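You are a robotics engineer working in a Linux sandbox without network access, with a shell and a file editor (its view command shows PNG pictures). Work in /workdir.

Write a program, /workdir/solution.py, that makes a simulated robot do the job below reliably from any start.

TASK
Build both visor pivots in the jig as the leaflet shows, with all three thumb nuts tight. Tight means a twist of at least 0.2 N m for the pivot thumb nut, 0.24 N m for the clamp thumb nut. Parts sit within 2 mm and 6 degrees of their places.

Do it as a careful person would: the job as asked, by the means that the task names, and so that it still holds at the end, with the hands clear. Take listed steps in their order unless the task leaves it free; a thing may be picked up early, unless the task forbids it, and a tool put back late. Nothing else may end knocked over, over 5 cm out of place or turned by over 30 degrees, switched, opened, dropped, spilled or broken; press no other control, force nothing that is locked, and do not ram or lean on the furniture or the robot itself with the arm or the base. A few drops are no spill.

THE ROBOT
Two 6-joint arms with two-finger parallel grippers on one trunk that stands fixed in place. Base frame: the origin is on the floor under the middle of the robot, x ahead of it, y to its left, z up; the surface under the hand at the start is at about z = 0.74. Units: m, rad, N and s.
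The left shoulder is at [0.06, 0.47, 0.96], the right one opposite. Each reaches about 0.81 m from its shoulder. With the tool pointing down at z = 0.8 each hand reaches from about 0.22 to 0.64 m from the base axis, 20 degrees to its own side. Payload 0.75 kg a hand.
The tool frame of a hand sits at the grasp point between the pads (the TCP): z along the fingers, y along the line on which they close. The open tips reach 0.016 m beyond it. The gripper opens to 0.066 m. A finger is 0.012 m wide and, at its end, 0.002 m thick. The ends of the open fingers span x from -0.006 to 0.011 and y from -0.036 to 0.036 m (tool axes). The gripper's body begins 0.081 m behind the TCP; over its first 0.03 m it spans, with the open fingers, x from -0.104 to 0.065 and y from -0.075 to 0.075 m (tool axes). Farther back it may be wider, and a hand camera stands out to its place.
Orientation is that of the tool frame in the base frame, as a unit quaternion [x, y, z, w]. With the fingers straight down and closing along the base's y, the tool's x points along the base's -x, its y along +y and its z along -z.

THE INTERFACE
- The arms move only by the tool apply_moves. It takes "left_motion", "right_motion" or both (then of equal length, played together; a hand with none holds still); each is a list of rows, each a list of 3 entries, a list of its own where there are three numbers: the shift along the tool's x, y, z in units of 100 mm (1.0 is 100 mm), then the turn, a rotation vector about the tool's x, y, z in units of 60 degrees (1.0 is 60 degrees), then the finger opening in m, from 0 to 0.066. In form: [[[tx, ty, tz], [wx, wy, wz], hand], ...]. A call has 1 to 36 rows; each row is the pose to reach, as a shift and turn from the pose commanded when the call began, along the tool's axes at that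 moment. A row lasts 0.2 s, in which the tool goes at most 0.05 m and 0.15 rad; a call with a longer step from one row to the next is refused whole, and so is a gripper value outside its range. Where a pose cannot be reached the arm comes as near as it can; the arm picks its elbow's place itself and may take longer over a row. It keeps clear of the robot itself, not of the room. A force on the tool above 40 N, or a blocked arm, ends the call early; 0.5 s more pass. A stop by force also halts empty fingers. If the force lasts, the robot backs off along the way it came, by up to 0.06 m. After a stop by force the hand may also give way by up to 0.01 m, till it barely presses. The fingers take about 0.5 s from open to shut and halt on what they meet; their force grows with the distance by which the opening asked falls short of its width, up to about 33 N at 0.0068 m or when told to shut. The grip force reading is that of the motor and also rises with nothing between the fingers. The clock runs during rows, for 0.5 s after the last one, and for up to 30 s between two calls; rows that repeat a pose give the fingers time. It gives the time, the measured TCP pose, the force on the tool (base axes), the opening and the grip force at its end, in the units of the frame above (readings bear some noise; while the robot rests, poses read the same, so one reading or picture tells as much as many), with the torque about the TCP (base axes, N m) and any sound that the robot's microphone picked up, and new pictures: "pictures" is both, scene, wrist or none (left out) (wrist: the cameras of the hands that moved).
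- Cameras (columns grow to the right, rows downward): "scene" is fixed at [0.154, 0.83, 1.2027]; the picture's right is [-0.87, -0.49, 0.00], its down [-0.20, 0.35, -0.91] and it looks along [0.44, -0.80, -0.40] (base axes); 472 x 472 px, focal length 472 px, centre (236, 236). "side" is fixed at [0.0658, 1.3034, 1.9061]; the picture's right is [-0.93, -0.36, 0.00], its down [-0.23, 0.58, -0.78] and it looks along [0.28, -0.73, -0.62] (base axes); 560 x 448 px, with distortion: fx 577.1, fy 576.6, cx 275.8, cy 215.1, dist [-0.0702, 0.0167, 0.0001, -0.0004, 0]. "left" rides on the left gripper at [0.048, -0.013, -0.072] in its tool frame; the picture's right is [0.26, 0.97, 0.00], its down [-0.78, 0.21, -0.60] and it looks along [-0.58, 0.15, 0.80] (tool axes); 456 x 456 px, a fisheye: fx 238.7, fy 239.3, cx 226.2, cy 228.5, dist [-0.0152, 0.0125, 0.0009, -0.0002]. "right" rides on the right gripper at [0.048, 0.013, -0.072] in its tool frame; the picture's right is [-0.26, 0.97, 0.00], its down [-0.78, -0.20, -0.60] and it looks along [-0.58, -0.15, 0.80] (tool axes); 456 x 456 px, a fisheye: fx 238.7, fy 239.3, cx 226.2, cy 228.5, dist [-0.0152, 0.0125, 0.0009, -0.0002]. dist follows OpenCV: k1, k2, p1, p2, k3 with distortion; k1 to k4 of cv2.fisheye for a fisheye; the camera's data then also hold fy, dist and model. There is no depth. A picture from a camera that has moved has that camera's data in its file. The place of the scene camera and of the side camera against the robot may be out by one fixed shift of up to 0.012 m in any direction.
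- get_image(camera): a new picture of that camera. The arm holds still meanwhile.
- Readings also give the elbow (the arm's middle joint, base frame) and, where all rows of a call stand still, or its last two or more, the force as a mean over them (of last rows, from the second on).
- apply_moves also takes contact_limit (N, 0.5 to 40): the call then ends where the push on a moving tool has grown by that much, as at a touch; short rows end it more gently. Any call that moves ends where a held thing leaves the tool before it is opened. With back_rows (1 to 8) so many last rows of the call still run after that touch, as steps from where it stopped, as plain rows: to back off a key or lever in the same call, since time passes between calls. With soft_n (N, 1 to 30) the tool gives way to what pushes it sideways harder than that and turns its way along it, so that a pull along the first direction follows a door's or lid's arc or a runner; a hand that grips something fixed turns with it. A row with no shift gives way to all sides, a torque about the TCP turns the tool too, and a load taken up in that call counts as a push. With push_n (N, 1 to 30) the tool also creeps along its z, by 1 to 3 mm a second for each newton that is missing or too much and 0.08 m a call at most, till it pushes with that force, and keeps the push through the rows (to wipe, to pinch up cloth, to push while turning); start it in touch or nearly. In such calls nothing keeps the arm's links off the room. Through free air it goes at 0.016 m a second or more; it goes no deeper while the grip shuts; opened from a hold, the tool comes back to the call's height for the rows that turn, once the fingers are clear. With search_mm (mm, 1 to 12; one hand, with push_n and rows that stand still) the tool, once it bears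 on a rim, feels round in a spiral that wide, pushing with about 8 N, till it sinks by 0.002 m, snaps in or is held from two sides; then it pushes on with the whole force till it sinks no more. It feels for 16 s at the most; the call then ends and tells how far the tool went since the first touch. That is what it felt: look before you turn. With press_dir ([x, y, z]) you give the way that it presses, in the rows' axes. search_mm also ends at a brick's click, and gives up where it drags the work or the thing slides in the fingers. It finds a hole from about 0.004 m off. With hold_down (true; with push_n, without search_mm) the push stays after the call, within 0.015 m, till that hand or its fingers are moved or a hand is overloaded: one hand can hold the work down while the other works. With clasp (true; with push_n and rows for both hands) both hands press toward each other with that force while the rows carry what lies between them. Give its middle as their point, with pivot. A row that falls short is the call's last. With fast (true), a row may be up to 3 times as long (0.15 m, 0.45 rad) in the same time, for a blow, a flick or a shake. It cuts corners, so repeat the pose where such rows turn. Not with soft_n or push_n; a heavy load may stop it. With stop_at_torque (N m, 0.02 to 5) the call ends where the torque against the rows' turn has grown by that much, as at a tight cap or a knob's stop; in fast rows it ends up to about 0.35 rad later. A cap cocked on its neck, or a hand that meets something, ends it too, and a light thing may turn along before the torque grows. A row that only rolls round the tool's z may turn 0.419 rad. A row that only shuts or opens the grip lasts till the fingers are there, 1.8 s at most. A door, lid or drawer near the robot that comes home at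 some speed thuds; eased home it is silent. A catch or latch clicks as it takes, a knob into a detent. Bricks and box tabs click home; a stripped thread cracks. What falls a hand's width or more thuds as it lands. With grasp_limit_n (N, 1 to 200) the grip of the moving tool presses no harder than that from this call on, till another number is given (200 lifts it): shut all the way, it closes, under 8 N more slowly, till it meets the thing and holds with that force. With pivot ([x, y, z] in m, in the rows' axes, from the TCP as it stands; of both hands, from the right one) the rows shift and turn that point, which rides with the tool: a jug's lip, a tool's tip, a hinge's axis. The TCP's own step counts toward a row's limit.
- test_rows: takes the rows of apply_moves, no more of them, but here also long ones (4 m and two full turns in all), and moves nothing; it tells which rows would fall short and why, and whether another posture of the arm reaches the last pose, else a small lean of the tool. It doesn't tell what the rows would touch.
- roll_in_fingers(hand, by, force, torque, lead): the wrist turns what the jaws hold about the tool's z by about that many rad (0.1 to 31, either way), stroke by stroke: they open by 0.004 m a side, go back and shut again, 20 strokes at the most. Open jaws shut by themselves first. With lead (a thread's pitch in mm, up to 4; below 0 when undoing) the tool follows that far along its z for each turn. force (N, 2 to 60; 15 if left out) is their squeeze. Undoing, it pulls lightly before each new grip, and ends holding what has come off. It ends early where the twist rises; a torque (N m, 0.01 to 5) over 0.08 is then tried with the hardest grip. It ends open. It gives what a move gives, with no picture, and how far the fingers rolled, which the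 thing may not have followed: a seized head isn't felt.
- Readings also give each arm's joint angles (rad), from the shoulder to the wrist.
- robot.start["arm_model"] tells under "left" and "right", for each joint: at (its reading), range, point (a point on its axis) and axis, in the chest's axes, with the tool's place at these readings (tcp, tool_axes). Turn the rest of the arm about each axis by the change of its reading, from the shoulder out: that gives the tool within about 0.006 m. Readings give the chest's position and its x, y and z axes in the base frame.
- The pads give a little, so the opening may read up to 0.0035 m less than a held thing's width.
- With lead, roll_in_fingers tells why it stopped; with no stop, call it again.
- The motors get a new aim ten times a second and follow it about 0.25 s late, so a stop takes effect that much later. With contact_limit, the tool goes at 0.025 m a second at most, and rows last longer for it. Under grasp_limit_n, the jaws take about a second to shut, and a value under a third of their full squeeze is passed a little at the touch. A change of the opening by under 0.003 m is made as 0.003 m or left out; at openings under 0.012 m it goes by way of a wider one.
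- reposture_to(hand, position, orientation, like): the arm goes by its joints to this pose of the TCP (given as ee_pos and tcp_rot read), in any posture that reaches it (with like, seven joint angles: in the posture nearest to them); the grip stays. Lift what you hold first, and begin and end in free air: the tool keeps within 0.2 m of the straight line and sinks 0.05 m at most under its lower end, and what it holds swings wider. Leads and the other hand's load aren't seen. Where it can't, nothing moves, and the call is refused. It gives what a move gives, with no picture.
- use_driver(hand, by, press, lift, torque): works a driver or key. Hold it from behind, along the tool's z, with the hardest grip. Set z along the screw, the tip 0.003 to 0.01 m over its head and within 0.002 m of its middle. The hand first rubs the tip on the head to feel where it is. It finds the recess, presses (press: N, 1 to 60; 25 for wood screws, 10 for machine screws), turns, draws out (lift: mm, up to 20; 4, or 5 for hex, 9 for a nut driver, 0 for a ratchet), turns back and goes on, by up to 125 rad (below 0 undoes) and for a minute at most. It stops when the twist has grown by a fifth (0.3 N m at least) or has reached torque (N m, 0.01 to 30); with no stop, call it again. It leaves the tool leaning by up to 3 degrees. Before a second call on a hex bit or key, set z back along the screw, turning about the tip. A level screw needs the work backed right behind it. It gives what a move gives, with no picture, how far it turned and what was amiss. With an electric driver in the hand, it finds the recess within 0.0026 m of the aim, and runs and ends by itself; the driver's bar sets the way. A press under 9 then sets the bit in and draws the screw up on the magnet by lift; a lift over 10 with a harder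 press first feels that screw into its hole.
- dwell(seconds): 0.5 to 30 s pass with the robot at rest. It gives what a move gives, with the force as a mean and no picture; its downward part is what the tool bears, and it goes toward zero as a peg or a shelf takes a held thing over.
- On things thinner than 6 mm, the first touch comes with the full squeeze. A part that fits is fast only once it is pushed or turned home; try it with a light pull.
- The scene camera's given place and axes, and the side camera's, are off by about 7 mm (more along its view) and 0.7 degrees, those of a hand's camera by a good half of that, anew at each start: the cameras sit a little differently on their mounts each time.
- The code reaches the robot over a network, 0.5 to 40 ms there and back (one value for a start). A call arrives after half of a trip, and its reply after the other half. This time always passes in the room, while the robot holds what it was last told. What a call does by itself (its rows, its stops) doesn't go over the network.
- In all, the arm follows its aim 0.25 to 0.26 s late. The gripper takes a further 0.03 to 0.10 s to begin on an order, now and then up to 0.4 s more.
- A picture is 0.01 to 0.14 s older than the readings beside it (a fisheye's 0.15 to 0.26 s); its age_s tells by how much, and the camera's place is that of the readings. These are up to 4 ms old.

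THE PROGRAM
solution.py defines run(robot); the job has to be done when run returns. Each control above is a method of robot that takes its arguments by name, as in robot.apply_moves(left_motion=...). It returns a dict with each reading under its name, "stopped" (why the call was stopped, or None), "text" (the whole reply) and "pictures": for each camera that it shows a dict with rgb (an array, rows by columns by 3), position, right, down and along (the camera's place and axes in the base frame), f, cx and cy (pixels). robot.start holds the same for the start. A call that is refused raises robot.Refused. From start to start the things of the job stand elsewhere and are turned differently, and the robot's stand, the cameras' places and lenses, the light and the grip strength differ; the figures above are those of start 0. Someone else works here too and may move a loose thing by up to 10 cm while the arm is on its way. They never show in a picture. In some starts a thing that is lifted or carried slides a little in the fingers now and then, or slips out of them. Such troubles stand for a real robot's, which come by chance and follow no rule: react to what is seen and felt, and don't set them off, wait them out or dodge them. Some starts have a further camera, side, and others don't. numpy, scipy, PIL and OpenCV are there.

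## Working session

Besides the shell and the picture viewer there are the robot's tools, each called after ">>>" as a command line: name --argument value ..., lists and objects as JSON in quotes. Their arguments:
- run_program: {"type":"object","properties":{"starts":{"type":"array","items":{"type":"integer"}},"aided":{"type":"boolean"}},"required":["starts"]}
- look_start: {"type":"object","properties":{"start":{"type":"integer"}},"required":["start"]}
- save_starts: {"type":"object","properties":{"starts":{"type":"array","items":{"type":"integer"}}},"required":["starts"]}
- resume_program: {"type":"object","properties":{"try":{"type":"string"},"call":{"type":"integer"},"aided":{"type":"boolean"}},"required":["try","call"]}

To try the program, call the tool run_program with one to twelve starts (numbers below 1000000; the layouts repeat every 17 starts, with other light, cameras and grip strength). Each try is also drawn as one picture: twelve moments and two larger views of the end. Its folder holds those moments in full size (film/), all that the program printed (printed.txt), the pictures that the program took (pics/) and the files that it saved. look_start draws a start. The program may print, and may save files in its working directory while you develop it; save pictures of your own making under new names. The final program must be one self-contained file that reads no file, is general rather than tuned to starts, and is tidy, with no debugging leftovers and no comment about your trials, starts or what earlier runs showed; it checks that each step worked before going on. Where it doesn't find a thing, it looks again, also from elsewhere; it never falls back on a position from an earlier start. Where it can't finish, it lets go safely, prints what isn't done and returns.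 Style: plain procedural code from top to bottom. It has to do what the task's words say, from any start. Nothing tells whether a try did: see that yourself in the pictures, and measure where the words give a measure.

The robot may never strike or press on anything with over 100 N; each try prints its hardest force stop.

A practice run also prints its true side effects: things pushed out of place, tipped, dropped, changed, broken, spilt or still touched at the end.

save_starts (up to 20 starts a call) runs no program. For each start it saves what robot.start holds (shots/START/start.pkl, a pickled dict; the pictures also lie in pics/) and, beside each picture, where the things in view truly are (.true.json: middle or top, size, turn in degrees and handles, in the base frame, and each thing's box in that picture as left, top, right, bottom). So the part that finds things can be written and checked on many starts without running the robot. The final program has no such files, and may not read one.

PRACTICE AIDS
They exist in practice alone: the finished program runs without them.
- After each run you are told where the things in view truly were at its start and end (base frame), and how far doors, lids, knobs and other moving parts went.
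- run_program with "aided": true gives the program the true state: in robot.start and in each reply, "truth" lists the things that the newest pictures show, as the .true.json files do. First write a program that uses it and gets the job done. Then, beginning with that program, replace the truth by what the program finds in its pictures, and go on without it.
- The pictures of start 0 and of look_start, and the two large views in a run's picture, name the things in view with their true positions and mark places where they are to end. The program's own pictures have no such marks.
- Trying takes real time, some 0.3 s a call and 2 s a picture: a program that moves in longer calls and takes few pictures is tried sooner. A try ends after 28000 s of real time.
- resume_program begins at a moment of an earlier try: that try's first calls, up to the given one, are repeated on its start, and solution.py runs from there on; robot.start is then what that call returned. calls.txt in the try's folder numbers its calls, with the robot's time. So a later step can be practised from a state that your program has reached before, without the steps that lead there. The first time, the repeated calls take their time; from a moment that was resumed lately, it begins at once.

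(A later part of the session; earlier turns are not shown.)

```bash
cd /workdir && cat src/f_grip.py src/dev.py; cat w/resume.py; cat w/x_clamp5.py
```

```text
# ---------------------------------------------------------------- planning grips and resting places

# For each part: where along it the pads take it, how high over its foot the fingertips end, its width there.
GRIPS = dict(plate=(13.5, 3.0, 53.3), clamp=(0, 5.5, 31.5), pawl=(-2, 3.5, 11.8), buffer=(0, 3.2, 12.5),
             catch=(13.5, 3.5, 12.0), wheel=(0, 3.3, 36.5), cover=(4, 2.8, 54.2), nut=(0, 3.5, 25.0))
HOUSING = np.array(list(product((-109, 70), (-80, 80), (-76, -146))))    # the gripper's body and its way in
HOUSING_PLANES = solid(HOUSING)
CELL = 2.5
CORNER = np.array([150, -750])
TAKEN = 99


def use(hand):
    """Gets the other arm out of this hand's way."""
    park(HANDS[hand == 'left'])


def standing(skip=None):
    """All that stands on the table, as (kind, pose)."""
    jig = state['things']['jig']
    return [('board', state['things'][hand]) for hand in HANDS] + [('jig', jig)] * (skip != 'jig') \
        + [(kind, jig @ T) for kind, T in state['built'] if skip != 'jig'] \
        + [(part['kind'], part['pose']) for part in state['loose'] if part is not skip]


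def hand_points(opening):
    """Points on the fingers."""
    blade = FINGER[0].reshape(2, 2, 2, 3)
    blade = np.array([blade[0] + (blade[1] - blade[0]) * k for k in (0, 0.07, 0.2, 0.4, 0.7, 1)])
    points = np.concatenate([(blade[:, 0] + (blade[:, 1] - blade[:, 0]) * k).reshape(-1, 3) for k in (0, 0.5, 1)])
    points = points + [0, opening / 2, 0]
    return np.r_[points, points * [1, -1, 1]]


def room(T, opening, things):
    """How near the hand comes to the table or to these things."""
    points = apply(T, np.r_[hand_points(opening), HOUSING])
    gaps, low = [points[:, 2].min() - TABLE], apply(T, HOUSING)[:, 2].min() < TABLE + 66
    for kind, U in things:
        if low:
            gaps.append(-depth_in(HOUSING_PLANES, apply(inv(T) @ U, SHAPES[kind]['edges'][::3, :3])).max())
        if norm(U[:2, 3] - T[:2, 3]) < 2 * SHAPES[kind]['size'] + 120:
            bodies = SHAPES[kind]['solids'] if is_over('jig', U[:3, 3]) else [SHAPES[kind]['hull']]
            gaps += [-depth_in(planes, apply(inv(U), points)).max() for planes in bodies]
    return min(gaps)


def grip_on(kind, spin, pitch=0.0, roll=0.0, x=None):
    """The tool's pose in the part's frame, with the part in the middle of the pads."""
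    return flat(GRIPS[kind][0] if x is None else x, 0, GRIPS[kind][1] + 2.5, spin) @ DOWN @ turn(y=pitch) \
        @ turn(x=roll) @ shift(-4, 0, 2.5 - TIP)


def spins(kind):
    return np.radians(np.arange(0, 360, 15 if SHAPES[kind].get('round') else 180))


def reachable(hand, T, limit=REACH - 10):
    """Whether the hand gets to a pose and to the place above it, with some turn of the wrist to spare."""
    if any(stretch(hand, U) > limit or not clear_of_trunk(U) for U in (T, T @ shift(z=-30))):
        return False
    q = posture(hand, T)
    return q is not None and abs(q[5]) < HIGHEST[5] - 0.2


def free_opening(T, width, things):
    """The opening with which the hand best gets down to a grip, and the room that it then has."""
    openings = [min(OPEN, width + extra) for extra in (14, 10, 7)]
    return max(((o, min(2.5, room(T, o, things), (o - width) / 2 - 2.5)) for o in openings), key=lambda c: c[1])


def floor_plan(skip):
    """The height of the free surfaces over the table, and TAKEN elsewhere."""
    plan = np.zeros((260, 600), np.uint8)
    for kind, T in standing(skip):
        outline = cv2.convexHull(cells_of(apply(T, SHAPES[kind]['corners']))[:, ::-1].astype(np.int32))
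        cv2.fillConvexPoly(plan, outline, 8 if kind == 'board' else TAKEN)
    return plan


def cells_of(points):
    return np.round((points[..., :2] - CORNER) / CELL).astype(int).clip(0, (259, 599))


def footprint(kind, margin):
    """Points that cover a part's outline, widened by a margin."""
    low, high = SHAPES[kind]['corners'].min(0) - margin, SHAPES[kind]['corners'].max(0) + margin
    xs, ys = (np.linspace(a, b, int((b - a) / 7) + 2) for a, b in zip(low[:2], high[:2]))
    points = np.array([(x, y, 0) for x in xs for y in ys])
    return points[norm(points) < high[0] + 1] if SHAPES[kind].get('round') else points


def resting_places(part, takers):
    """Poses in which a part would lie flat and free where one of these hands reaches it from straight above."""
    kind, plan, front = part['kind'], floor_plan(part), state['front']
    sides = [state['things'][hand][1, 3] for hand in HANDS]
    grid = np.array([(x, y, 0) for x in np.arange(front + 30, front + 290, 8.0)
                     for y in np.arange(sides[1] - 100, sides[0] + 100, 8.0)])
    far = np.min([norm((grid - arms[hand]['shoulder'])[:, :2]) for hand in takers], 0)
    grid, places = grid[(far < REACH - 24) & (far > 290)], []
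    for margin in (24, 15):
        for yaw in np.radians(np.arange(0, 360, 15)):
            U = turn(z=yaw) @ shift(-GRIPS[kind][0])
            points = grid[:, None] + apply(U, footprint(kind, margin))
            heights = plan[tuple(np.moveaxis(cells_of(points), -1, 0))]
            good = (np.ptp(heights, axis=1) == 0) & (heights[:, 0] < TAKEN) & (points[..., 0].min(1) > front)
            cost = norm(grid[:, :2] - middle_of(part)[:2]) + 300 * (margin < 20)
            places += [(cost[k], shift(*grid[k, :2], TABLE + heights[k, 0].item()) @ U) for k in np.flatnonzero(good)]
    return np.array([T for _, T in sorted(places, key=lambda pair: pair[0])]).reshape(-1, 4, 4)


def rough_grips(part):
    """All ways to take a part as it lies, the plainest first: (tool in the part's frame, width)."""
    kind, found = part['kind'], []
    x, _, width = GRIPS[kind]
    places = [(spin, x, width, 0) for spin in spins(kind)]
    if kind in ('pawl', 'catch'):
        middle, length = SHAPES[kind]['middle'][0], np.ptp(SHAPES[kind]['corners'][:, 0])
        places += [(spin, middle + d, width, 0.1) for spin in spins(kind) for d in (-5, 5)]
        places += [(spin + np.pi / 2, middle, length, 0.5) for spin in spins(kind)]
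    if kind in ('plate', 'cover'):
        places += [(spin, other, width, 0.2) for spin in spins(kind) for other in (-8, 26, 42)]
    for spin, x, width, cost in places:
        for pitch in np.radians(np.arange(-135, 225, 7.5)):
            for roll in [0] + [k * 3 / width for k in (-1, 1)]:
                G = grip_on(kind, spin, pitch, roll, x)
                lean = tilt_of(part['pose'] @ G @ DOWN)
                if lean < 0.9:
                    found.append((cost + lean + tilt_of(G @ DOWN) + abs(roll) * width / 8, G, width))
    return [(G, width) for _, G, width in sorted(found, key=lambda c: c[0])]


def plan_move(part, takers):
    """A way to take a part and lay it down flat for one of the takers: (hand, grip, opening, tool at the end)."""
    things, grips = standing(part), rough_grips(part)
    nearest = sorted(HANDS, key=lambda h: norm(middle_of(part) - arms[h]['shoulder']))
    for goals in (resting_places(part, takers), resting_places(part, nearest[:1])):
        for needed in (2.0, 0.7):
            for hand in nearest:
                for G, width in grips:
                    if stretch(hand, part['pose'] @ G) > REACH - 10:
                        continue
                    opening, gap = free_opening(part['pose'] @ G, width, things)
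                    if gap < needed:
                        G = G @ shift(z=-1.5)
                        opening, gap = free_opening(part['pose'] @ G, width, things)
                    if gap < needed or not reachable(hand, part['pose'] @ G):
                        continue
                    end = way_down(hand, goals @ righted(part['kind'], G), opening, things)
                    if end is not None:
                        return hand, G, opening, end
    return None


def way_down(hand, ends, opening, things):
    """An early one of these poses of the tool that the hand reaches with room to let go, or None."""
    far = norm((ends @ [0, 0, -WRIST, 1])[:, :3] - arms[hand]['shoulder'])
    ends = ends[(far < REACH - 20) & (far > 300)][:200:5]
    return next((T for T in ends if reachable(hand, T) and room(T, opening, things) > 1), None)


def righted(kind, G):
    """The tool's pose to a resting place when it sets a part down as upright as the hand's lean allows."""
    lean, pad = tilt_of(G @ DOWN), apply(G, [4, 0, TIP - 2.5])
    axis = unit(np.cross(G[:3, 2], [0, 0, -1]))
    U = shift(*pad) @ turn(*axis * max(0, lean - 0.8)) @ shift(*-pad)
    tips = apply(U @ G, hand_points(15))[:, 2].min()
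    return shift(z=max(1 - lowest(kind, U), 2.2 - tips)) @ U @ G


def plan_drag(part, hand):
    """A way to draw a part toward the shoulder with shut fingers behind it: (poses of the tool, shift), or None."""
    middle, things, found = middle_of(part), standing(part), []
    points, inward = apply(part['pose'], SHAPES[part['kind']]['edges'][:, :3]), arms[hand]['shoulder'] - middle
    for slant, height in product(np.arange(-1, 1.1, 0.2), (2.5, 10.5)):
        U = flat(*middle[:2], TABLE + height, np.arctan2(inward[1], inward[0]) + slant)
        along, aside, up = apply(inv(U), points).T
        path = [within_reach(hand, U @ flat(along[abs(aside) < 12].min() + x, 0, TIP, np.pi) @ DOWN, REACH - 14)
                for x in range(-22, 51, 12)]
        if up[abs(aside) < 12].max() > 3 and all(reachable(hand, T, REACH) and room(T, 0, things) > 1 for T in path):
            rub = max(depth_in(SHAPES[kind]['hull'], apply(inv(T), points + U[:3, 0] * d)).max()
                      for kind, T in things for d in (20, 40, 60))
            found.append((max(rub, 0) + 3 * abs(slant) + height / 2, path, 57 * U[:3, 0]))
    return min(found, key=lambda c: c[0])[1:] if found else None


# ---------------------------------------------------------------- taking and laying down

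def settle_at(hand, goal, tolerance=1.2, **options):
    """Moves to a pose, and again while it has come to rest off it. Tells whether it has got there."""
    move(hand, goal, pace=14, rest=1, **options)
    gap = pose_gap(goal, tool(hand))
    note('   arrive', gap * [1, 1, 1, 1e3, 1e3, 1e3])  #D
    for _ in range(3):
        if abs(pose_gap(goal, tool(hand))[:3]).max() > tolerance:
            move(hand, goal, rest=1, **options)
            note('   again ', pose_gap(goal, tool(hand)) * [1, 1, 1, 1e3, 1e3, 1e3])  #D
    return norm(pose_gap(goal, tool(hand))[:3]) < tolerance + 3


def in_hand(hand, view, slack=1.0):
    """Fits the held part to a view of the fingers. Tells whether it is still there."""
    hold, view = arms[hand]['holds'], dict(prepare(view), q=None)
    kind, expected = hold['kind'], hold['pose']
    spread = np.array([2, 1, 0.5, 0.01, 0.03, 0.02]) * slack
    if SHAPES[kind].get('round'):
        expected = expected @ turn(z=-yaw_of(DOWN @ expected))
        spread[5] = 0.001
    starts = [expected, slide(kind, [expected], view, 12)[0][1]]
    result = max((fit(kind, T, [view], spread, prior=expected) for T in starts), key=lambda r: r['score'])
    note('   in hand', kind, unstep(inv(expected) @ result['pose']) * [1, 1, 1, 1e3, 1e3, 1e3],  #D
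         round(result['score'], 2), round(result['seen'], 2), 'gap %.1f' % gap_of(hand))  #D
    hold['pose'] = result['pose']
    return result['score'] > 0.35


def take(hand, part, G, opening):
    """Picks a part up with the grip G. Tells whether the hand has it."""
    kind = part['kind']
    use(hand)
    arms[hand]['opening'] = opening
    travel(hand, part['pose'] @ G @ shift(z=-30))
    renew_command(hand)
    view = take_view(hand)
    start = slide(kind, [part['pose']], view, 16)[0][1]
    result = fit(kind, start, [view], [4, 4, 0.1, 0.002, 0.002, 0.001 if SHAPES[kind].get('round') else 0.05])
    keep('hover', view, kind=kind, pose=result['pose'])  #D
    note('take', hand, kind, unstep(inv(part['pose']) @ result['pose']) * [1, 1, 1, 1e3, 1e3, 1e3],  #D
         round(result['score'], 2))  #D
    if result['score'] < 0.42 or norm((result['pose'] - part['pose'])[:3, 3]) > 7:
        return False
    part['pose'] = result['pose']
    if not settle_at(hand, part['pose'] @ G):
        draw_back(hand)
        return False
    set_fingers(hand, 0, pictures='wrist', grasp_limit_n=200)
    held = inv(tool(hand)) @ part['pose']
    held[1, 3] -= apply(held, [apply(G, [4, 0, TIP - 2.5])[0], 0, 5])[1]
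    view = take_view(hand)
    arms[hand]['holds'] = dict(kind=kind, pose=held, gap=gap_of(hand))
    state['loose'] = [other for other in state['loose'] if other is not part]
    gripped = gap_of(hand) > 4 and in_hand(hand, view)
    keep('closed', view, kind=kind, held=arms[hand]['holds']['pose'])  #D
    if gripped:
        draw_back(hand)
    else:
        let_go(hand, opening)
    return gripped


def let_go(hand, opening):
    """Opens the fingers and draws them back from what they held."""
    if arms[hand]['holds']:
        release(hand)
    set_fingers(hand, min(OPEN, opening))
    draw_back(hand)


def put_down(hand, end, opening):
    travel(hand, end @ shift(z=-30))
    move(hand, end, pace=14, rest=1)
    let_go(hand, opening)


def draw_near(part):
    """Draws a part toward the nearer shoulder."""
    hand = min(HANDS, key=lambda h: norm(middle_of(part) - arms[h]['shoulder']))
    plan = plan_drag(part, hand)
    if plan is None:
        raise Trouble('there is no way to take the %s' % part['kind'])
    path, d = plan
    note('drag', hand, part['kind'], show(path[0] @ DOWN), d)  #D
    use(hand)
    set_fingers(hand, 0, grasp_limit_n=200)
    travel(hand, path[0] @ shift(z=-30))
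    settle_at(hand, path[0])
    move(hand, *path[1:], pace=8, rest=1)
    note('   dragged', pose_gap(path[-1], tool(hand))[:3])  #D
    move(hand, shift(*d[:2] / -8, 3) @ tool(hand))
    draw_back(hand)
    part['pose'] = shift(*d) @ part['pose']


def lay_aside(part, takers):
    """Lays a part down flat and free, if it can be where one of the takers reaches it. With no grip, draws it nearer."""
    plan = plan_move(part, takers)
    if plan is None:
        return draw_near(part)
    hand, G, opening, end = plan
    note('lay aside', hand, part['kind'], 'grip', show(G @ DOWN), 'to', show(end @ DOWN))  #D
    if take(hand, part, G, opening):
        put_down(hand, end, opening)


def free_hand(hand):
    """After a mishap: lays down what the hand holds, or lets go where it is, and lifts it clear."""
    hold = arms[hand]['holds']
    if hold:
        draw_back(hand)
        part, opening = dict(kind=hold['kind'], pose=tool(hand) @ hold['pose']), min(OPEN, hold['gap'] + 10)
        end = way_down(hand, resting_places(part, [hand]) @ righted(hold['kind'], inv(hold['pose'])), opening, standing())
        if end is None:
            raise Trouble('there is no room to lay down the %s' % hold['kind'])
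        put_down(hand, end, opening)
    elif tool(hand)[2, 3] < CLEAR - 40:
        let_go(hand, gap_of(hand) + 9)


import pickle, time, traceback
LOG = []; TRUTH = {}; MOVES = []; SNAPS = {}
DBG = open('dbg.txt', 'w')
np.set_printoptions(suppress=True, precision=1, linewidth=220)
def note(*a):
    print('[%d %.0fs]' % (state.get('calls', 0), state['reply']['time']), *a, file=DBG, flush=True)
_call = call
def call(control, **arguments):
    state['calls'] = state.get('calls', 0) + 1
    r = _call(control, **arguments)
    extra = [l for l in r['text'].split('\n') if not l.startswith(('left_', 'right_', 'time', 'chest', 'left joints', 'right joints', 'stops so far'))]
    if extra or r['stopped']: note('  >', control, extra)
    for t in r.get('truth') or []: pass
    return r
def keep(tag, view, **more):
    v = {k: view[k] for k in ('hand', 'q', 'gap', 'lens')}
    v['png'] = cv2.imencode('.png', view['rgb'])[1]
    LOG.append(dict(tag=tag, view=v, call=state['calls'], truth=state['reply'].get('truth'), **more))
_run = run
def run(robot):
    try:
        _run(robot)
    except Exception:
        traceback.print_exc(file=DBG); traceback.print_exc(limit=-2)
    s = dict(robot.start); s['pictures'] = {k: v for k, v in s['pictures'].items() if k in HANDS}
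    pickle.dump(dict(start=s, log=LOG, moves=MOVES, snaps=SNAPS, arms=arms, state={k: v for k, v in state.items() if k not in ('robot', 'reply', 'views')}), open('log.pkl', 'wb'))
    DBG.flush()
NAMES={'back plate':'plate','ratchet wheel':'wheel','pawl':'pawl','buffer':'buffer','release catch':'catch','pivot cover':'cover','pivot thumb nut':'nut','clamp thumb nut':'clamp'}
OFF=dict(plate=8,cover=18,pawl=-13.3,catch=20)
def show(T): return np.r_[T[:3,3],np.degrees(yaw_of(T)),np.degrees(tilt_of(T))]
def true_pose(t): return flat(t['centre'][0]*1e3,t['centre'][1]*1e3,t['foot_top_z'][0]*1e3,np.radians(t['yaw']))@shift(-OFF.get(NAMES.get(t['name']),0))
def true_parts():
    J=[true_pose(t) for t in TRUTH.values() if t['name']=='pivot jig'][0];d=state['things']['jig'][:3,3]-J[:3,3];out=[]
    for t in list(TRUTH.values())[::-1]:
        if t['name'] in NAMES and not any(p['kind']==NAMES[t['name']] and norm(p['pose'][:3,3]-true_pose(t)[:3,3])<110 for p in out):
            out.append(dict(kind=NAMES[t['name']],pose=shift(*d)@true_pose(t),flat=True))
    return out
def report(kind,side):
    L=state['reply'].get('truth') or [];J=[t for t in L if t['name']=='pivot jig']
    if not J: return
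    J=true_pose(J[0])
    if abs(wrap(yaw_of(J)-yaw_of(state['things']['jig'])))>1.5: J=J@turn(z=np.pi)
    c=[(unstep(inv(J@place_of(kind,side))@true_pose(t))*[1,1,1,57.3,57.3,57.3],t['tilt']) for t in L if NAMES.get(t['name'])==kind]
    if c: note('TRUE',kind,side,*min(c,key=lambda d:norm(d[0][:3])))
def snap(label):
    SNAPS[state['calls']] = pickle.dumps((arms, {k: v for k, v in state.items() if k not in ('robot', 'reply', 'views')})); note('=====', label)
"""python w/resume.py RUN extra.py : builds a solution.py that restores arms/state from a run and then runs extra's run()"""
import sys,pickle,base64,glob,subprocess
D=pickle.load(open(f'runs/{sys.argv[1]}/log.pkl','rb'))
snap=D['snaps'][int(sys.argv[3])] if len(sys.argv)>3 else pickle.dumps((D['arms'],D['state']))
import os
if os.environ.get('CAL'):
    a,s=pickle.loads(snap);er,th,fr=pickle.load(open(f'runs/{sys.argv[1]}/cal.pkl','rb'))
    for h in er:a[h].update(er[h])
    s['things'].update(left=th['left'],right=th['right']);snap=pickle.dumps((a,s))
open('w/_snap.py','w').write('''
import pickle, base64
def restore(robot):
    a, s = pickle.loads(base64.b64decode(%r))
    arms.update(a); state.update(s); state.update(robot=robot, reply=robot.start)
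    for h in HANDS: arms[h]['command'] = None
''' % base64.b64encode(snap)+open(sys.argv[2]).read())
subprocess.run(['python','build.py','dev']+sorted(glob.glob('src/[a-z]_*.py'))+['w/_snap.py'])
def tyaw():
    L=state['reply'].get('truth') or []
    J=[t for t in L if t['name']=='pivot jig']
    if not J: return None
    J=J[0]
    return [(t['name'][:5],(t['yaw']-J['yaw']+90)%180-90 if t['name']!='clamp thumb nut' else t['yaw']-J['yaw']) for t in L if t['name'] in('clamp thumb nut','pawl','back plate') and norm(np.array(t['centre'][:2])-J['centre'][:2])<.1]
def over_clamp(hand, spin=None):
    return min((state['things']['jig'] @ place_of('clamp', 0) @ grip_on('clamp', s) for s in np.radians([0, 90, 180, 270])), key=lambda T: abs(posture(hand,T)[5]) if posture(hand,T) is not None else 9)
def look(hand,label):
    arms[hand]['opening']=OPEN
    v=look_from(hand,over_clamp(hand)@shift(z=-45)); see_work(v); note('LOOK',label,tyaw())
def press(hand, secs):
    arms[hand]['opening'] = 0
    T = state['things']['jig'] @ shift(0, 40, DECK + TIP)
    T = flat(*T[:3, 3], yaw_of(tool(hand) @ DOWN)) @ DOWN
    travel(hand, T @ shift(z=-25)); renew_command(hand)
    poise(hand, T, 3, 1, 3); sink(hand, 8)
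    note('  press', push_of(hand))
    call('dwell', seconds=secs)
    draw_back(hand); look(hand,'pressed %d'%secs)
def curve(hand, n, d, limit):
    arm=arms[hand]; arm['opening']=46
    G=over_clamp(hand); travel(hand,G@shift(z=-25)); settle_at(hand,G); renew_command(hand)
    set_fingers(hand,0,grasp_limit_n=200); bear(hand,[tool(hand)],None)
    q0=arm['sense']*read_joints(hand)[5]
    for k in range(n):
        angle=arm['sense']*command_of(hand)[5]+d
        roll(hand,angle,pictures='wrist')
        q=arm['sense']*read_joints(hand)[5]; felt=WRIST_STIFFNESS*(angle-q)
        note('  CURVE wrist %.1f felt %.2f Tz %.2f gap %.1f'%(np.degrees(q-q0),felt,state['reply'][hand+'_torque'][2],gap_of(hand)),tyaw())
        if abs(felt)>limit: break
    bear(hand,[tool(hand)],None); let_go(hand,46); look(hand,'after curve')

def grip_clamp(hand):
    arms[hand]['opening']=46
    G=over_clamp(hand); travel(hand,G@shift(z=-25)); settle_at(hand,G,2); renew_command(hand)
    set_fingers(hand,0,grasp_limit_n=200); bear(hand,[tool(hand)],None)
def clamp_yaw(): return [v for k,v in tyaw() if k=='clamp'][0]
def turn_clamp(hand,deg):
    grip_clamp(hand)
    roll(hand,arms[hand]['sense']*command_of(hand)[5]+np.radians(deg))
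    note('   turned',deg,'felt %.2f'%(WRIST_STIFFNESS*arms[hand]['sense']*(command_of(hand)[5]-read_joints(hand)[5])))
    bear(hand,[tool(hand)],None); let_go(hand,46); look(hand,'turned %d'%deg)
def nudge(hand,side,dx,dy,dyaw=0):
    arms[hand]['opening']=OPEN
    P=state['things']['jig']@place_of('plate',side)
    G=min((grip_on('plate',s) for s in (0,np.pi)),key=lambda G:abs(posture(hand,P@G)[5]) if posture(hand,P@G) is not None else 9)
    travel(hand,P@G@shift(z=-25)); settle_at(hand,P@G); set_fingers(hand,0,grasp_limit_n=200); bear(hand,[tool(hand)],None)
    T=tool(hand); U=P@flat(dx,dy,0,dyaw)@inv(P)@T
    move(hand,U,rest=1); note('   nudged',side,(inv(P)@tool(hand)-inv(P)@T)[:3,3])
    bear(hand,[tool(hand)],None); let_go(hand,OPEN)

def ty(): return [v for k,v in tyaw() if k!='back ']
def spin(hand,deg,**o):
    arm=arms[hand]
    roll(hand,arm['sense']*command_of(hand)[5]+np.radians(deg),**o)
    set_fingers(hand,0,pictures='wrist')
    felt=WRIST_STIFFNESS*arm['sense']*(command_of(hand)[5]-read_joints(hand)[5])
    note('   SPIN',round(deg),'felt %.2f gap %.1f'%(felt,gap_of(hand)),ty()); return felt
def steps(hand,n,d,limit):
    arm=arms[hand];o=[]
    for k in range(n):
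        angle=arm['sense']*command_of(hand)[5]+d
        roll(hand,angle,pictures='wrist')
        felt=WRIST_STIFFNESS*(angle-arm['sense']*read_joints(hand)[5])
        o.append('%d:%.2f'%(clamp_yaw(),felt))
        if abs(felt)>limit: break
    note('   STEPS',*o)
def done(hand,secs=15):
    bear(hand,[tool(hand)],None); let_go(hand,46); press(hand,secs)

def quick(hand):
    turn_clamp(hand,-75); look(hand,'again'); turn_clamp(hand,clamp_yaw()+36)
def run(robot):
    restore(robot); state['surveys'] = 1
    hand='left'; use(hand)
    look(hand,'start')
    quick(hand); press(hand,25)
    grip_clamp(hand); steps(hand,14,-0.035,0.9); bear(hand,[tool(hand)],None); let_go(hand,46); look(hand,'undone')
    quick(hand); press(hand,12)
    grip_clamp(hand); steps(hand,12,0.035,0.9); done(hand)
    note('HOLD LONGER')
    turn_clamp(hand,-75); y=clamp_yaw(); grip_clamp(hand); spin(hand,y+36); spin(hand,0.01); done(hand)
    note('SAME GRIP')
    grip_clamp(hand); spin(hand,-75); roll(hand,arms[hand]['sense']*command_of(hand)[5]+np.radians(clamp_yaw()+36)); bear(hand,[tool(hand)],None); let_go(hand,46); look(hand,'turned'); press(hand,15)
    note('DEEP')
    turn_clamp(hand,-75); turn_clamp(hand,clamp_yaw()+66); press(hand,15)
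```

```bash
cd /workdir && ls runs | tail -22 && for r in runs/025* runs/026*; do echo "== $r"; grep -E "LOOK|STEPS|SPIN|turned|HOLD|SAME|DEEP|CURVE" $r/dbg.txt | cut -c1-230; done
```

```text
017_start39
017_start40
018_start41
018_start42
018_start43
018_start44
018_start45
018_start48
018_start50
018_start51
018_start52
018_start54
018_start55
018_start57
019_start55
020_start55
021_start48
022_start48
023_start48
024_start48
025_start48
026_start48
== runs/025_start48
[384 800s] LOOK start [('back ', 0.0), ('pawl', 2.0), ('back ', 1.0), ('pawl', -2.0), ('clamp', -24.0)]
[391 808s]    SPIN -75 felt -0.07 gap 30.6 [2.0, -2.0, 51.0]
[393 810s]    SPIN 87 felt 0.18 gap 30.0 [5.0, -2.0, -28.0]
[398 814s]    STEPS -29:0.30 -30:0.27 -31:0.40 -33:0.29 -34:0.47
[408 843s] LOOK pressed 15 [('back ', 0.0), ('pawl', 6.0), ('back ', 1.0), ('pawl', -1.0), ('clamp', -32.0)]
[422 856s]    STEPS -32:-0.35 -31:-0.30 -30:-0.26 -30:-0.39 -28:-0.28 -27:-0.24 -27:-0.20 -27:-0.31 -27:-0.28
[432 871s] LOOK pressed 1 [('back ', 0.0), ('pawl', 6.0), ('back ', 0.0), ('pawl', -2.0), ('clamp', -26.0)]
[440 880s]    SPIN -75 felt -0.04 gap 30.8 [6.0, -2.0, 49.0]
[442 882s]    SPIN 85 felt 0.26 gap 30.2 [6.0, -2.0, -28.0]
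[447 886s]    STEPS -28:0.31 -30:0.34 -31:0.35 -32:0.39 -33:0.37
[457 916s] LOOK pressed 15 [('back ', 0.0), ('pawl', 6.0), ('back ', 1.0), ('pawl', -1.0), ('clamp', -31.0)]
[471 928s]    STEPS -31:-0.30 -30:-0.35 -28:-0.22 -28:-0.40 -27:-0.27 -26:-0.27 -24:-0.15 -23:-0.15 -22:-0.08
[481 943s] LOOK pressed 1 [('back ', 0.0), ('pawl', 6.0), ('back ', 0.0), ('pawl', -2.0), ('clamp', -21.0)]
[489 952s]    SPIN -75 felt -0.12 gap 30.4 [6.0, -2.0, 54.0]
[493 958s]    SPIN 114 felt 0.13 gap 31.2 [6.0, -2.0, -36.0]
[503 966s]    STEPS -36:0.35 -37:0.23 -37:0.29 -38:0.29 -38:0.23 -39:0.40 -40:0.48
[513 996s] LOOK pressed 15 [('back ', 0.0), ('pawl', 7.0), ('back ', 0.0), ('pawl', -2.0), ('clamp', -37.0)]
[520 1004s]    SPIN -75 felt -0.08 gap 30.0 [7.0, -2.0, 31.0]
[524 1010s]    SPIN 91 felt 0.11 gap 31.2 [7.0, -2.0, -46.0]
[534 1018s]    STEPS -46:0.40 -46:0.37 -46:0.38 -47:0.34 -47:0.24 -47:0.39 -47:0.53
[544 1048s] LOOK pressed 15 [('back ', 0.0), ('pawl', 7.0), ('back ', -1.0), ('pawl', -1.0), ('clamp', -41.0)]
[551 1056s]    SPIN -75 felt -0.12 gap 29.8 [7.0, -1.0, 30.0]
[555 1061s]    SPIN 90 felt 0.08 gap 30.6 [7.0, -1.0, -31.0]
[566 1070s]    STEPS -31:0.35 -33:0.38 -35:0.44 -37:0.32 -38:0.41 -40:0.34 -42:0.43 -44:0.45
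[576 1099s] LOOK pressed 15 [('back ', 0.0), ('pawl', 7.0), ('back ', -1.0), ('pawl', 2.0), ('clamp', -39.0)]
[583 1107s]    SPIN -75 felt -0.08 gap 30.0 [7.0, 2.0, 31.0]
[587 1113s]    SPIN 91 felt 0.22 gap 31.0 [7.0, 2.0, -49.0]
[591 1118s]    STEPS -49:0.48
[601 1147s] LOOK pressed 15 [('back ', 0.0), ('pawl', 7.0), ('back ', -1.0), ('pawl', 3.0), ('clamp', -43.0)]
== runs/026_start48
[384 800s] LOOK start [('back ', 0.0), ('pawl', 2.0), ('back ', 1.0), ('pawl', -2.0), ('clamp', -24.0)]
[390 807s]    turned -75 felt -0.14
[394 814s] LOOK turned -75 [('back ', 0.0), ('pawl', 2.0), ('back ', 1.0), ('pawl', -2.0), ('clamp', 51.0)]
[395 816s] LOOK again [('back ', 0.0), ('pawl', 2.0), ('back ', 1.0), ('pawl', -2.0), ('clamp', 51.0)]
[401 823s]    turned 87.0 felt 0.57
[405 831s] LOOK turned 87 [('back ', 0.0), ('pawl', 3.0), ('back ', 1.0), ('pawl', -2.0), ('clamp', -27.0)]
[412 866s] LOOK pressed 25 [('back ', 0.0), ('pawl', 3.0), ('back ', 1.0), ('pawl', -2.0), ('clamp', -27.0)]
[432 884s]    STEPS -26:-0.38 -26:-0.50 -26:-0.48 -26:-0.39 -26:-0.39 -26:-0.43 -26:-0.19 -26:-0.27 -25:-0.27 -25:-0.44 -25:-0.37 -25:-0.53 -25:-0.68 -22:-0.54
[436 890s] LOOK undone [('back ', 0.0), ('pawl', 3.0), ('back ', 1.0), ('pawl', -2.0), ('clamp', -22.0)]
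[442 898s]    turned -75 felt -0.17
[446 904s] LOOK turned -75 [('back ', 0.0), ('pawl', 3.0), ('back ', 1.0), ('pawl', -2.0), ('clamp', 53.0)]
[447 906s] LOOK again [('back ', 0.0), ('pawl', 3.0), ('back ', 1.0), ('pawl', -2.0), ('clamp', 53.0)]
[453 913s]    turned 89.0 felt 0.54
[457 919s] LOOK turned 89 [('back ', 0.0), ('pawl', 4.0), ('back ', 1.0), ('pawl', -1.0), ('clamp', -25.0)]
[464 942s] LOOK pressed 12 [('back ', 0.0), ('pawl', 4.0), ('back ', 1.0), ('pawl', -1.0), ('clamp', -25.0)]
[481 956s]    STEPS -25:0.36 -26:0.29 -26:0.38 -26:0.31 -26:0.41 -26:0.48 -26:0.48 -26:0.62 -26:0.68 -27:0.62 -27:0.53 -27:0.51
[491 985s] LOOK pressed 15 [('back ', 0.0), ('pawl', 4.0), ('back ', 1.0), ('pawl', -1.0), ('clamp', -27.0)]
[491 985s] HOLD LONGER
[497 993s]    turned -75 felt -0.13
[501 999s] LOOK turned -75 [('back ', 0.0), ('pawl', 4.0), ('back ', 1.0), ('pawl', -1.0), ('clamp', 29.0)]
[509 1008s]    SPIN 65 felt 0.44 gap 29.8 [5.0, -1.0, -20.0]
[511 1010s]    SPIN 0 felt 0.37 gap 29.8 [5.0, -1.0, -20.0]
[521 1040s] LOOK pressed 15 [('back ', 0.0), ('pawl', 5.0), ('back ', 1.0), ('pawl', -1.0), ('clamp', -20.0)]
[521 1040s] SAME GRIP
[528 1048s]    SPIN -75 felt -0.07 gap 30.4 [5.0, -1.0, 55.0]
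[533 1055s] LOOK turned [('back ', 0.0), ('pawl', 6.0), ('back ', 1.0), ('pawl', -1.0), ('clamp', -31.0)]
[540 1080s] LOOK pressed 15 [('back ', 0.0), ('pawl', 6.0), ('back ', 1.0), ('pawl', -1.0), ('clamp', -28.0)]
[540 1080s] DEEP
[546 1088s]    turned -75 felt -0.19
[550 1094s] LOOK turned -75 [('back ', 0.0), ('pawl', 6.0), ('back ', 1.0), ('pawl', -1.0), ('clamp', 47.0)]
[556 1102s]    turned 113.0 felt 0.52
[560 1110s] LOOK turned 113 [('back ', 0.0), ('pawl', 6.0), ('back ', 1.0), ('pawl', -1.0), ('clamp', -30.0)]
[567 1135s] LOOK pressed 15 [('back ', 0.0), ('pawl', 6.0), ('back ', 1.0), ('pawl', -1.0), ('clamp', -30.0)]
```

```bash
cd /workdir && for r in runs/018_start48 runs/018_start51; do echo "== $r"; grep -nE "=====|stroke|twist|rolled|TRUE (clamp|nut)" $r/dbg.txt | awk '/clamp/||/nut/||/stroke/||/twist/' | cut -c1-150 | head -90; done
```

```text
== runs/018_start48
85:[121 298s] ===== ('clamp', 0)
111:[162 378s]     stroke 6.8 [3.9 1.4 1.2] False
112:[162 378s] TRUE clamp 0 [ 0.  0.  7.  0.  0. -8.] 0
117:[170 394s]     stroke 5.8 [ 4.  -0.4  0.9] False
118:[170 394s] TRUE clamp 0 [ 0.  0.  6.  0.  0. 44.] 0
123:[178 409s]     stroke 4.9 [ 4.4 -0.4  1.1] False
124:[178 409s] TRUE clamp 0 [ 0.  0.  5.  0.  0. 94.] 0
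130:[187 427s]     stroke 3.5 [2.6 0.3 0.4] False
131:[187 427s] TRUE clamp 0 [  0.   0.   4.   0.   0. 149.] 0
136:[195 442s]     stroke 2.8 [4.3 0.2 0.1] False
137:[195 442s] TRUE clamp 0 [   0.    0.    3.   -0.   -0. -156.] 0
143:[204 460s]     stroke 2.0 [ 3.4 -0.   1.7] False
144:[204 460s] TRUE clamp 0 [   0.    0.    2.   -0.   -0. -102.] 0
149:[212 477s]     stroke 0.4 [ 4.3 -0.2  0.9] False
150:[212 477s] TRUE clamp 0 [  0.   0.   1.   0.   0. -50.] 0
155:[220 494s]     stroke 0 [ 3.5 -0.2 -0.1] False
156:[220 494s] TRUE clamp 0 [ 0.  0.  0.  0.  0. -1.] 0
162:[229 504s]     stroke 0 [4.  0.2 0.7] True
163:[229 504s] TRUE clamp 0 [  0.   0.   0.   0.   0. -13.] 0
164:[232 507s]      twist -2.64 0.12 0.03 30.8
165:[233 508s]      twist -2.59 0.25 0.23 30.8
166:[234 509s]      twist -2.54 0.33 0.32 30.8
167:[235 509s]      twist -2.49 0.24 0.19 30.8
168:[236 510s]      twist -2.44 0.25 0.21 30.8
169:[237 511s]      twist -2.39 0.49 0.45 30.8
172:[241 515s] TRUE clamp 0 [  0.   0.   0.   0.   0. -27.] 0
487:[637 1284s] ===== ('nut', 0)
505:[661 1333s]     stroke 6.8 [ 3.2  1.2 -2. ] False
506:[661 1333s] TRUE nut 0 [ 0.2 -0.1  6.   0.   0.  34. ] 0
511:[669 1350s]     stroke 5.3 [ 3.1 -0.8  0. ] False
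512:[669 1350s] TRUE nut 0 [ 0.2 -0.1  5.   0.   0.  89. ] 0
517:[677 1365s]     stroke 4.6 [2.  0.4 2. ] False
518:[677 1365s] TRUE nut 0 [  0.2  -0.1   4.    0.    0.  150. ] 0
524:[686 1384s]     stroke 4.2 [3.7 0.2 1.1] False
525:[686 1384s] TRUE nut 0 [   0.2   -0.1    3.    -0.    -0.  -150. ] 0
530:[694 1399s]     stroke 3.1 [3.9 1.  0.9] False
531:[694 1399s] TRUE nut 0 [  0.2  -0.1   3.    0.    0.  -89. ] 0
536:[702 1415s]     stroke 2.0 [3.3 0.5 1.6] False
537:[702 1415s] TRUE nut 0 [  0.2  -0.1   2.    0.    0.  -30. ] 0
542:[710 1430s]     stroke 1.9 [3.8 0.3 0.5] False
543:[710 1430s] TRUE nut 0 [ 0.2 -0.1  1.   0.   0.  30. ] 0
548:[718 1447s]     stroke 0.7 [ 3.7 -0.1  1.3] False
549:[718 1447s] TRUE nut 0 [ 0.2 -0.1  0.   0.   0.  90. ] 0
555:[727 1459s]     stroke 0.3 [ 3.6 -0.4  0.5] True
556:[727 1459s] TRUE nut 0 [ 0.2 -0.1  0.   0.   0.  30. ] 0
557:[730 1463s]      twist -2.65 0.09 0.16 24.6
558:[731 1463s]      twist -2.6 0.16 0.11 24.4
559:[732 1464s]      twist -2.55 0.23 0.17 24.4
560:[733 1465s]      twist -2.5 0.29 0.27 24.4
561:[734 1466s]      twist -2.45 0.19 0.23 24.2
562:[735 1466s]      twist -2.4 0.28 0.34 24.2
563:[736 1467s]      twist -2.35 0.33 0.37 24.4
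564:[737 1468s]      twist -2.3 0.32 0.41 24.4
565:[738 1468s]      twist -2.25 0.26 0.38 24.4
566:[739 1469s]      twist -2.2 0.45 0.5 24.4
569:[743 1474s] TRUE nut 0 [ 0.2 -0.1  0.   0.   0.  17. ] 0
570:[743 1474s] ===== ('nut', 1)
594:[781 1549s]     stroke 6.5 [3.  1.5 0.2] False
595:[781 1549s] TRUE nut 1 [ 0.2 -0.1  6.   0.   0.   1. ] 0
600:[789 1564s]     stroke 5.1 [ 4.3 -0.9  1.8] False
601:[789 1564s] TRUE nut 1 [ 0.7  0.7  5.   0.   0.  54. ] 0
606:[797 1579s]     stroke 3.6 [ 5.  -0.5  1.1] False
607:[797 1579s] TRUE nut 1 [  0.7   0.7   4.    0.    0.  115. ] 0
612:[805 1594s]     stroke 3.2 [2.7 0.4 1.2] False
613:[805 1594s] TRUE nut 1 [  0.7   0.7   3.    0.    0.  176. ] 0
618:[813 1610s]     stroke 1.8 [ 5.  -1.  -1.5] False
619:[813 1610s] TRUE nut 1 [   0.7    0.7    3.    -0.    -0.  -125. ] 0
624:[821 1625s]     stroke 2.2 [ 4.   0.1 -1.1] False
625:[821 1625s] TRUE nut 1 [  0.2  -0.1   2.    0.    0.  -65. ] 0
630:[829 1641s]     stroke 0.8 [ 4.4 -0.4 -0.3] False
631:[829 1641s] TRUE nut 1 [ 0.2 -0.1  1.   0.   0.  -5. ] 0
636:[837 1656s]     stroke 0 [3.7 1.  1.3] False
637:[837 1656s] TRUE nut 1 [ 0.2 -0.1  0.   0.   0.  55. ] 0
643:[846 1669s]     stroke 0 [ 2.  -0.2  0.7] True
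644:[846 1669s] TRUE nut 1 [ 0.2 -0.1  0.   0.   0.  -1. ] 0
645:[849 1673s]      twist -2.64 0.15 0.11 24.4
646:[850 1673s]      twist -2.59 0.19 0.23 24.4
647:[851 1674s]      twist -2.54 0.19 0.18 24.4
648:[852 1675s]      twist -2.49 0.34 0.27 24.4
649:[853 1676s]      twist -2.44 0.24 0.24 24.4
650:[854 1676s]      twist -2.39 0.35 0.32 24.4
651:[855 1677s]      twist -2.34 0.32 0.35 24.4
652:[856 1678s]      twist -2.29 0.4 0.44 24.4
655:[860 1682s] TRUE nut 1 [  0.2  -0.1   0.    0.    0.  -14. ] 0
== runs/018_start51
148:[199 439s] ===== ('clamp', 0)
169:[225 489s]     stroke 7.2 [ 3.9  0.9 -1.4] False
170:[225 489s] TRUE clamp 0 [  0.   0.   7.   0.   0. 167.] 0
175:[233 504s]     stroke 5.9 [ 2.5 -0.9  1.2] False
176:[233 504s] TRUE clamp 0 [   0.    0.    6.   -0.   -0. -143.] 0
183:[243 525s]     stroke 5.0 [3.8 0.6 0.5] False
184:[243 525s] TRUE clamp 0 [  0.   0.   5.  -0.  -0. -93.] 0
189:[251 540s]     stroke 4.3 [ 3.1  0.5 -0.4] False
190:[251 540s] TRUE clamp 0 [  0.   0.   4.   0.   0. -37.] 0
195:[259 556s]     stroke 3.1 [4.4 0.8 1.5] False
196:[259 556s] TRUE clamp 0 [ 0.  0.  3.  0.  0. 16.] 0
201:[267 572s]     stroke 1.9 [ 4.4 -0.8 -1.8] False
202:[267 572s] TRUE clamp 0 [ 0.  0.  2.  0.  0. 66.] 0
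207:[275 588s]     stroke 1.2 [1.8 0.1 1.1] False
208:[275 588s] TRUE clamp 0 [  0.   0.   1.   0.   0. 115.] 0
213:[283 605s]     stroke 0 [ 3.6 -0.8 -0.1] False
214:[283 605s] TRUE clamp 0 [  0.   0.   0.   0.   0. 172.] 0
220:[292 617s]     stroke 0 [ 4.1  0.5 -1.9] True
221:[292 617s] TRUE clamp 0 [  0.   0.   0.   0.   0. 138.] 0
222:[295 620s]      twist -2.64 0.28 0.21 30.7
223:[296 621s]      twist -2.59 0.28 0.3 30.7
224:[297 622s]      twist -2.54 0.22 0.23 30.7
225:[298 623s]      twist -2.49 0.34 0.27 30.7
226:[299 624s]      twist -2.44 0.32 0.28 30.7
227:[300 624s]      twist -2.39 0.22 0.24 30.7
228:[301 625s]      twist -2.34 0.41 0.33 30.7
229:[302 626s]      twist -2.29 0.27 0.27 30.4
230:[303 626s]      twist -2.24 0.24 0.25 30.4
231:[304 627s]      twist -2.19 0.25 0.35 30.0
232:[305 628s]      twist -2.14 0.4 0.42 30.0
233:[306 629s]      twist -2.09 0.42 0.44 30.0
234:[307 630s]      twist -2.04 0.47 0.55 30.0
237:[311 635s] TRUE clamp 0 [  0.   0.   0.   0.   0. 121.] 0
767:[934 1906s] ===== ('nut', 0)
793:[974 1988s]     stroke 7.1 [ 3.3 -0.5  2.5] False
794:[974 1988s] TRUE nut 0 [-1.  -0.2  6.   0.   0.  42. ] 0
800:[983 2005s]     stroke 6.0 [1.6 1.2 4.5] False
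801:[983 2005s] TRUE nut 0 [-1.  -0.2  5.   0.   0.  98. ] 0
806:[991 2020s]     stroke 5.3 [ 5.2 -0.6 -0.9] False
807:[991 2020s] TRUE nut 0 [ -1.   -0.2   4.    0.    0.  157. ] 0
812:[999 2036s]     stroke 4.6 [ 4.3  0.4 -0.2] False
813:[999 2036s] TRUE nut 0 [  -1.    -0.2    3.    -0.    -0.  -142. ] 0
819:[1008 2054s]     stroke 3.7 [ 3.  -0.1  0.9] False
820:[1008 2054s] TRUE nut 0 [ -1.   -0.2   3.    0.    0.  -82. ] 0
827:[1018 2075s]     stroke 2.8 [ 5.  -0.8 -0.4] False
828:[1018 2075s] TRUE nut 0 [ -1.   -0.2   2.    0.    0.  -23. ] 0
833:[1026 2090s]     stroke 1.8 [ 4.  -0.3  1.7] False
834:[1026 2090s] TRUE nut 0 [-1.  -0.2  1.   0.   0.  38. ] 0
839:[1034 2107s]     stroke 1.2 [ 4.4 -0.5 -1.5] False
840:[1034 2107s] TRUE nut 0 [-1.  -0.2  0.   0.   0.  98. ] 0
846:[1043 2118s]     stroke 1.0 [3.3 0.8 0.5] True
847:[1043 2118s] TRUE nut 0 [-1.  -0.2  0.   0.   0.  42. ] 0
848:[1046 2121s]      twist -2.64 0.18 0.13 24.4
849:[1047 2122s]      twist -2.59 0.16 0.18 24.4
850:[1048 2123s]      twist -2.54 0.27 0.23 24.4
851:[1049 2124s]      twist -2.49 0.3 0.24 24.4
852:[1050 2124s]      twist -2.44 0.31 0.31 24.1
853:[1051 2125s]      twist -2.39 0.38 0.27 24.4
856:[1055 2130s] TRUE nut 0 [-1.  -0.2  0.   0.   0.  32. ] 0
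857:[1055 2130s] ===== ('nut', 1)
887:[1098 2220s]     stroke 6.2 [3.6 0.8 1.5] False
888:[1098 2220s] TRUE nut 1 [  0.4   0.    6.    0.    0.  -34. ] 0
894:[1107 2238s]     stroke 5.7 [ 4.  -0.6 -1.3] False
895:[1107 2238s] TRUE nut 1 [ 0.4  0.   5.   0.   0.  19. ] 0
901:[1116 2257s]     stroke 4.7 [1.5 0.1 2.6] False
902:[1116 2257s] TRUE nut 1 [ 0.4  0.   4.   0.   0.  79. ] 0
908:[1125 2275s]     stroke 3.7 [ 2.7 -0.9  1.1] False
909:[1125 2275s] TRUE nut 1 [  0.4   0.    3.    0.    0.  138. ] 0
914:[1133 2291s]     stroke 2.7 [ 2.9 -0.3  0.1] False
915:[1133 2291s] TRUE nut 1 [   0.4    0.     3.    -0.    -0.  -161. ] 0
920:[1141 2307s]     stroke 2.0 [3.4 1.8 3.9] False
921:[1141 2307s] TRUE nut 1 [   0.4    0.     2.    -0.    -0.  -101. ] 0
927:[1150 2326s]     stroke 0.9 [ 4.3  0.6 -0.8] False
928:[1150 2326s] TRUE nut 1 [  0.4   0.    1.    0.    0.  -40. ] 0
933:[1158 2343s]     stroke 0.1 [ 4.6 -0.6 -1.2] False
934:[1158 2343s] TRUE nut 1 [ 0.4  0.   0.   0.   0.  19. ] 0
940:[1167 2356s]     stroke 0.0 [2.2 0.9 1.6] True
941:[1167 2356s] TRUE nut 1 [  0.4   0.    0.    0.    0.  -33. ] 0
942:[1170 2359s]      twist -2.64 0.23 0.15 24.4
943:[1171 2360s]      twist -2.59 0.2 0.24 24.4
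944:[1172 2361s]      twist -2.54 0.25 0.24 24.4
945:[1173 2361s]      twist -2.49 0.26 0.25 24.1
946:[1174 2362s]      twist -2.44 0.33 0.38 24.1
947:[1175 2363s]      twist -2.39 0.32 0.31 24.4
948:[1176 2364s]      twist -2.34 0.31 0.34 24.4
949:[1177 2364s]      twist -2.29 0.38 0.38 24.4
950:[1178 2365s]      twist -2.24 0.45 0.45 24.4
953:[1182 2370s] TRUE nut 1 [  0.4   0.    0.    0.    0.  -52. ] 0
```

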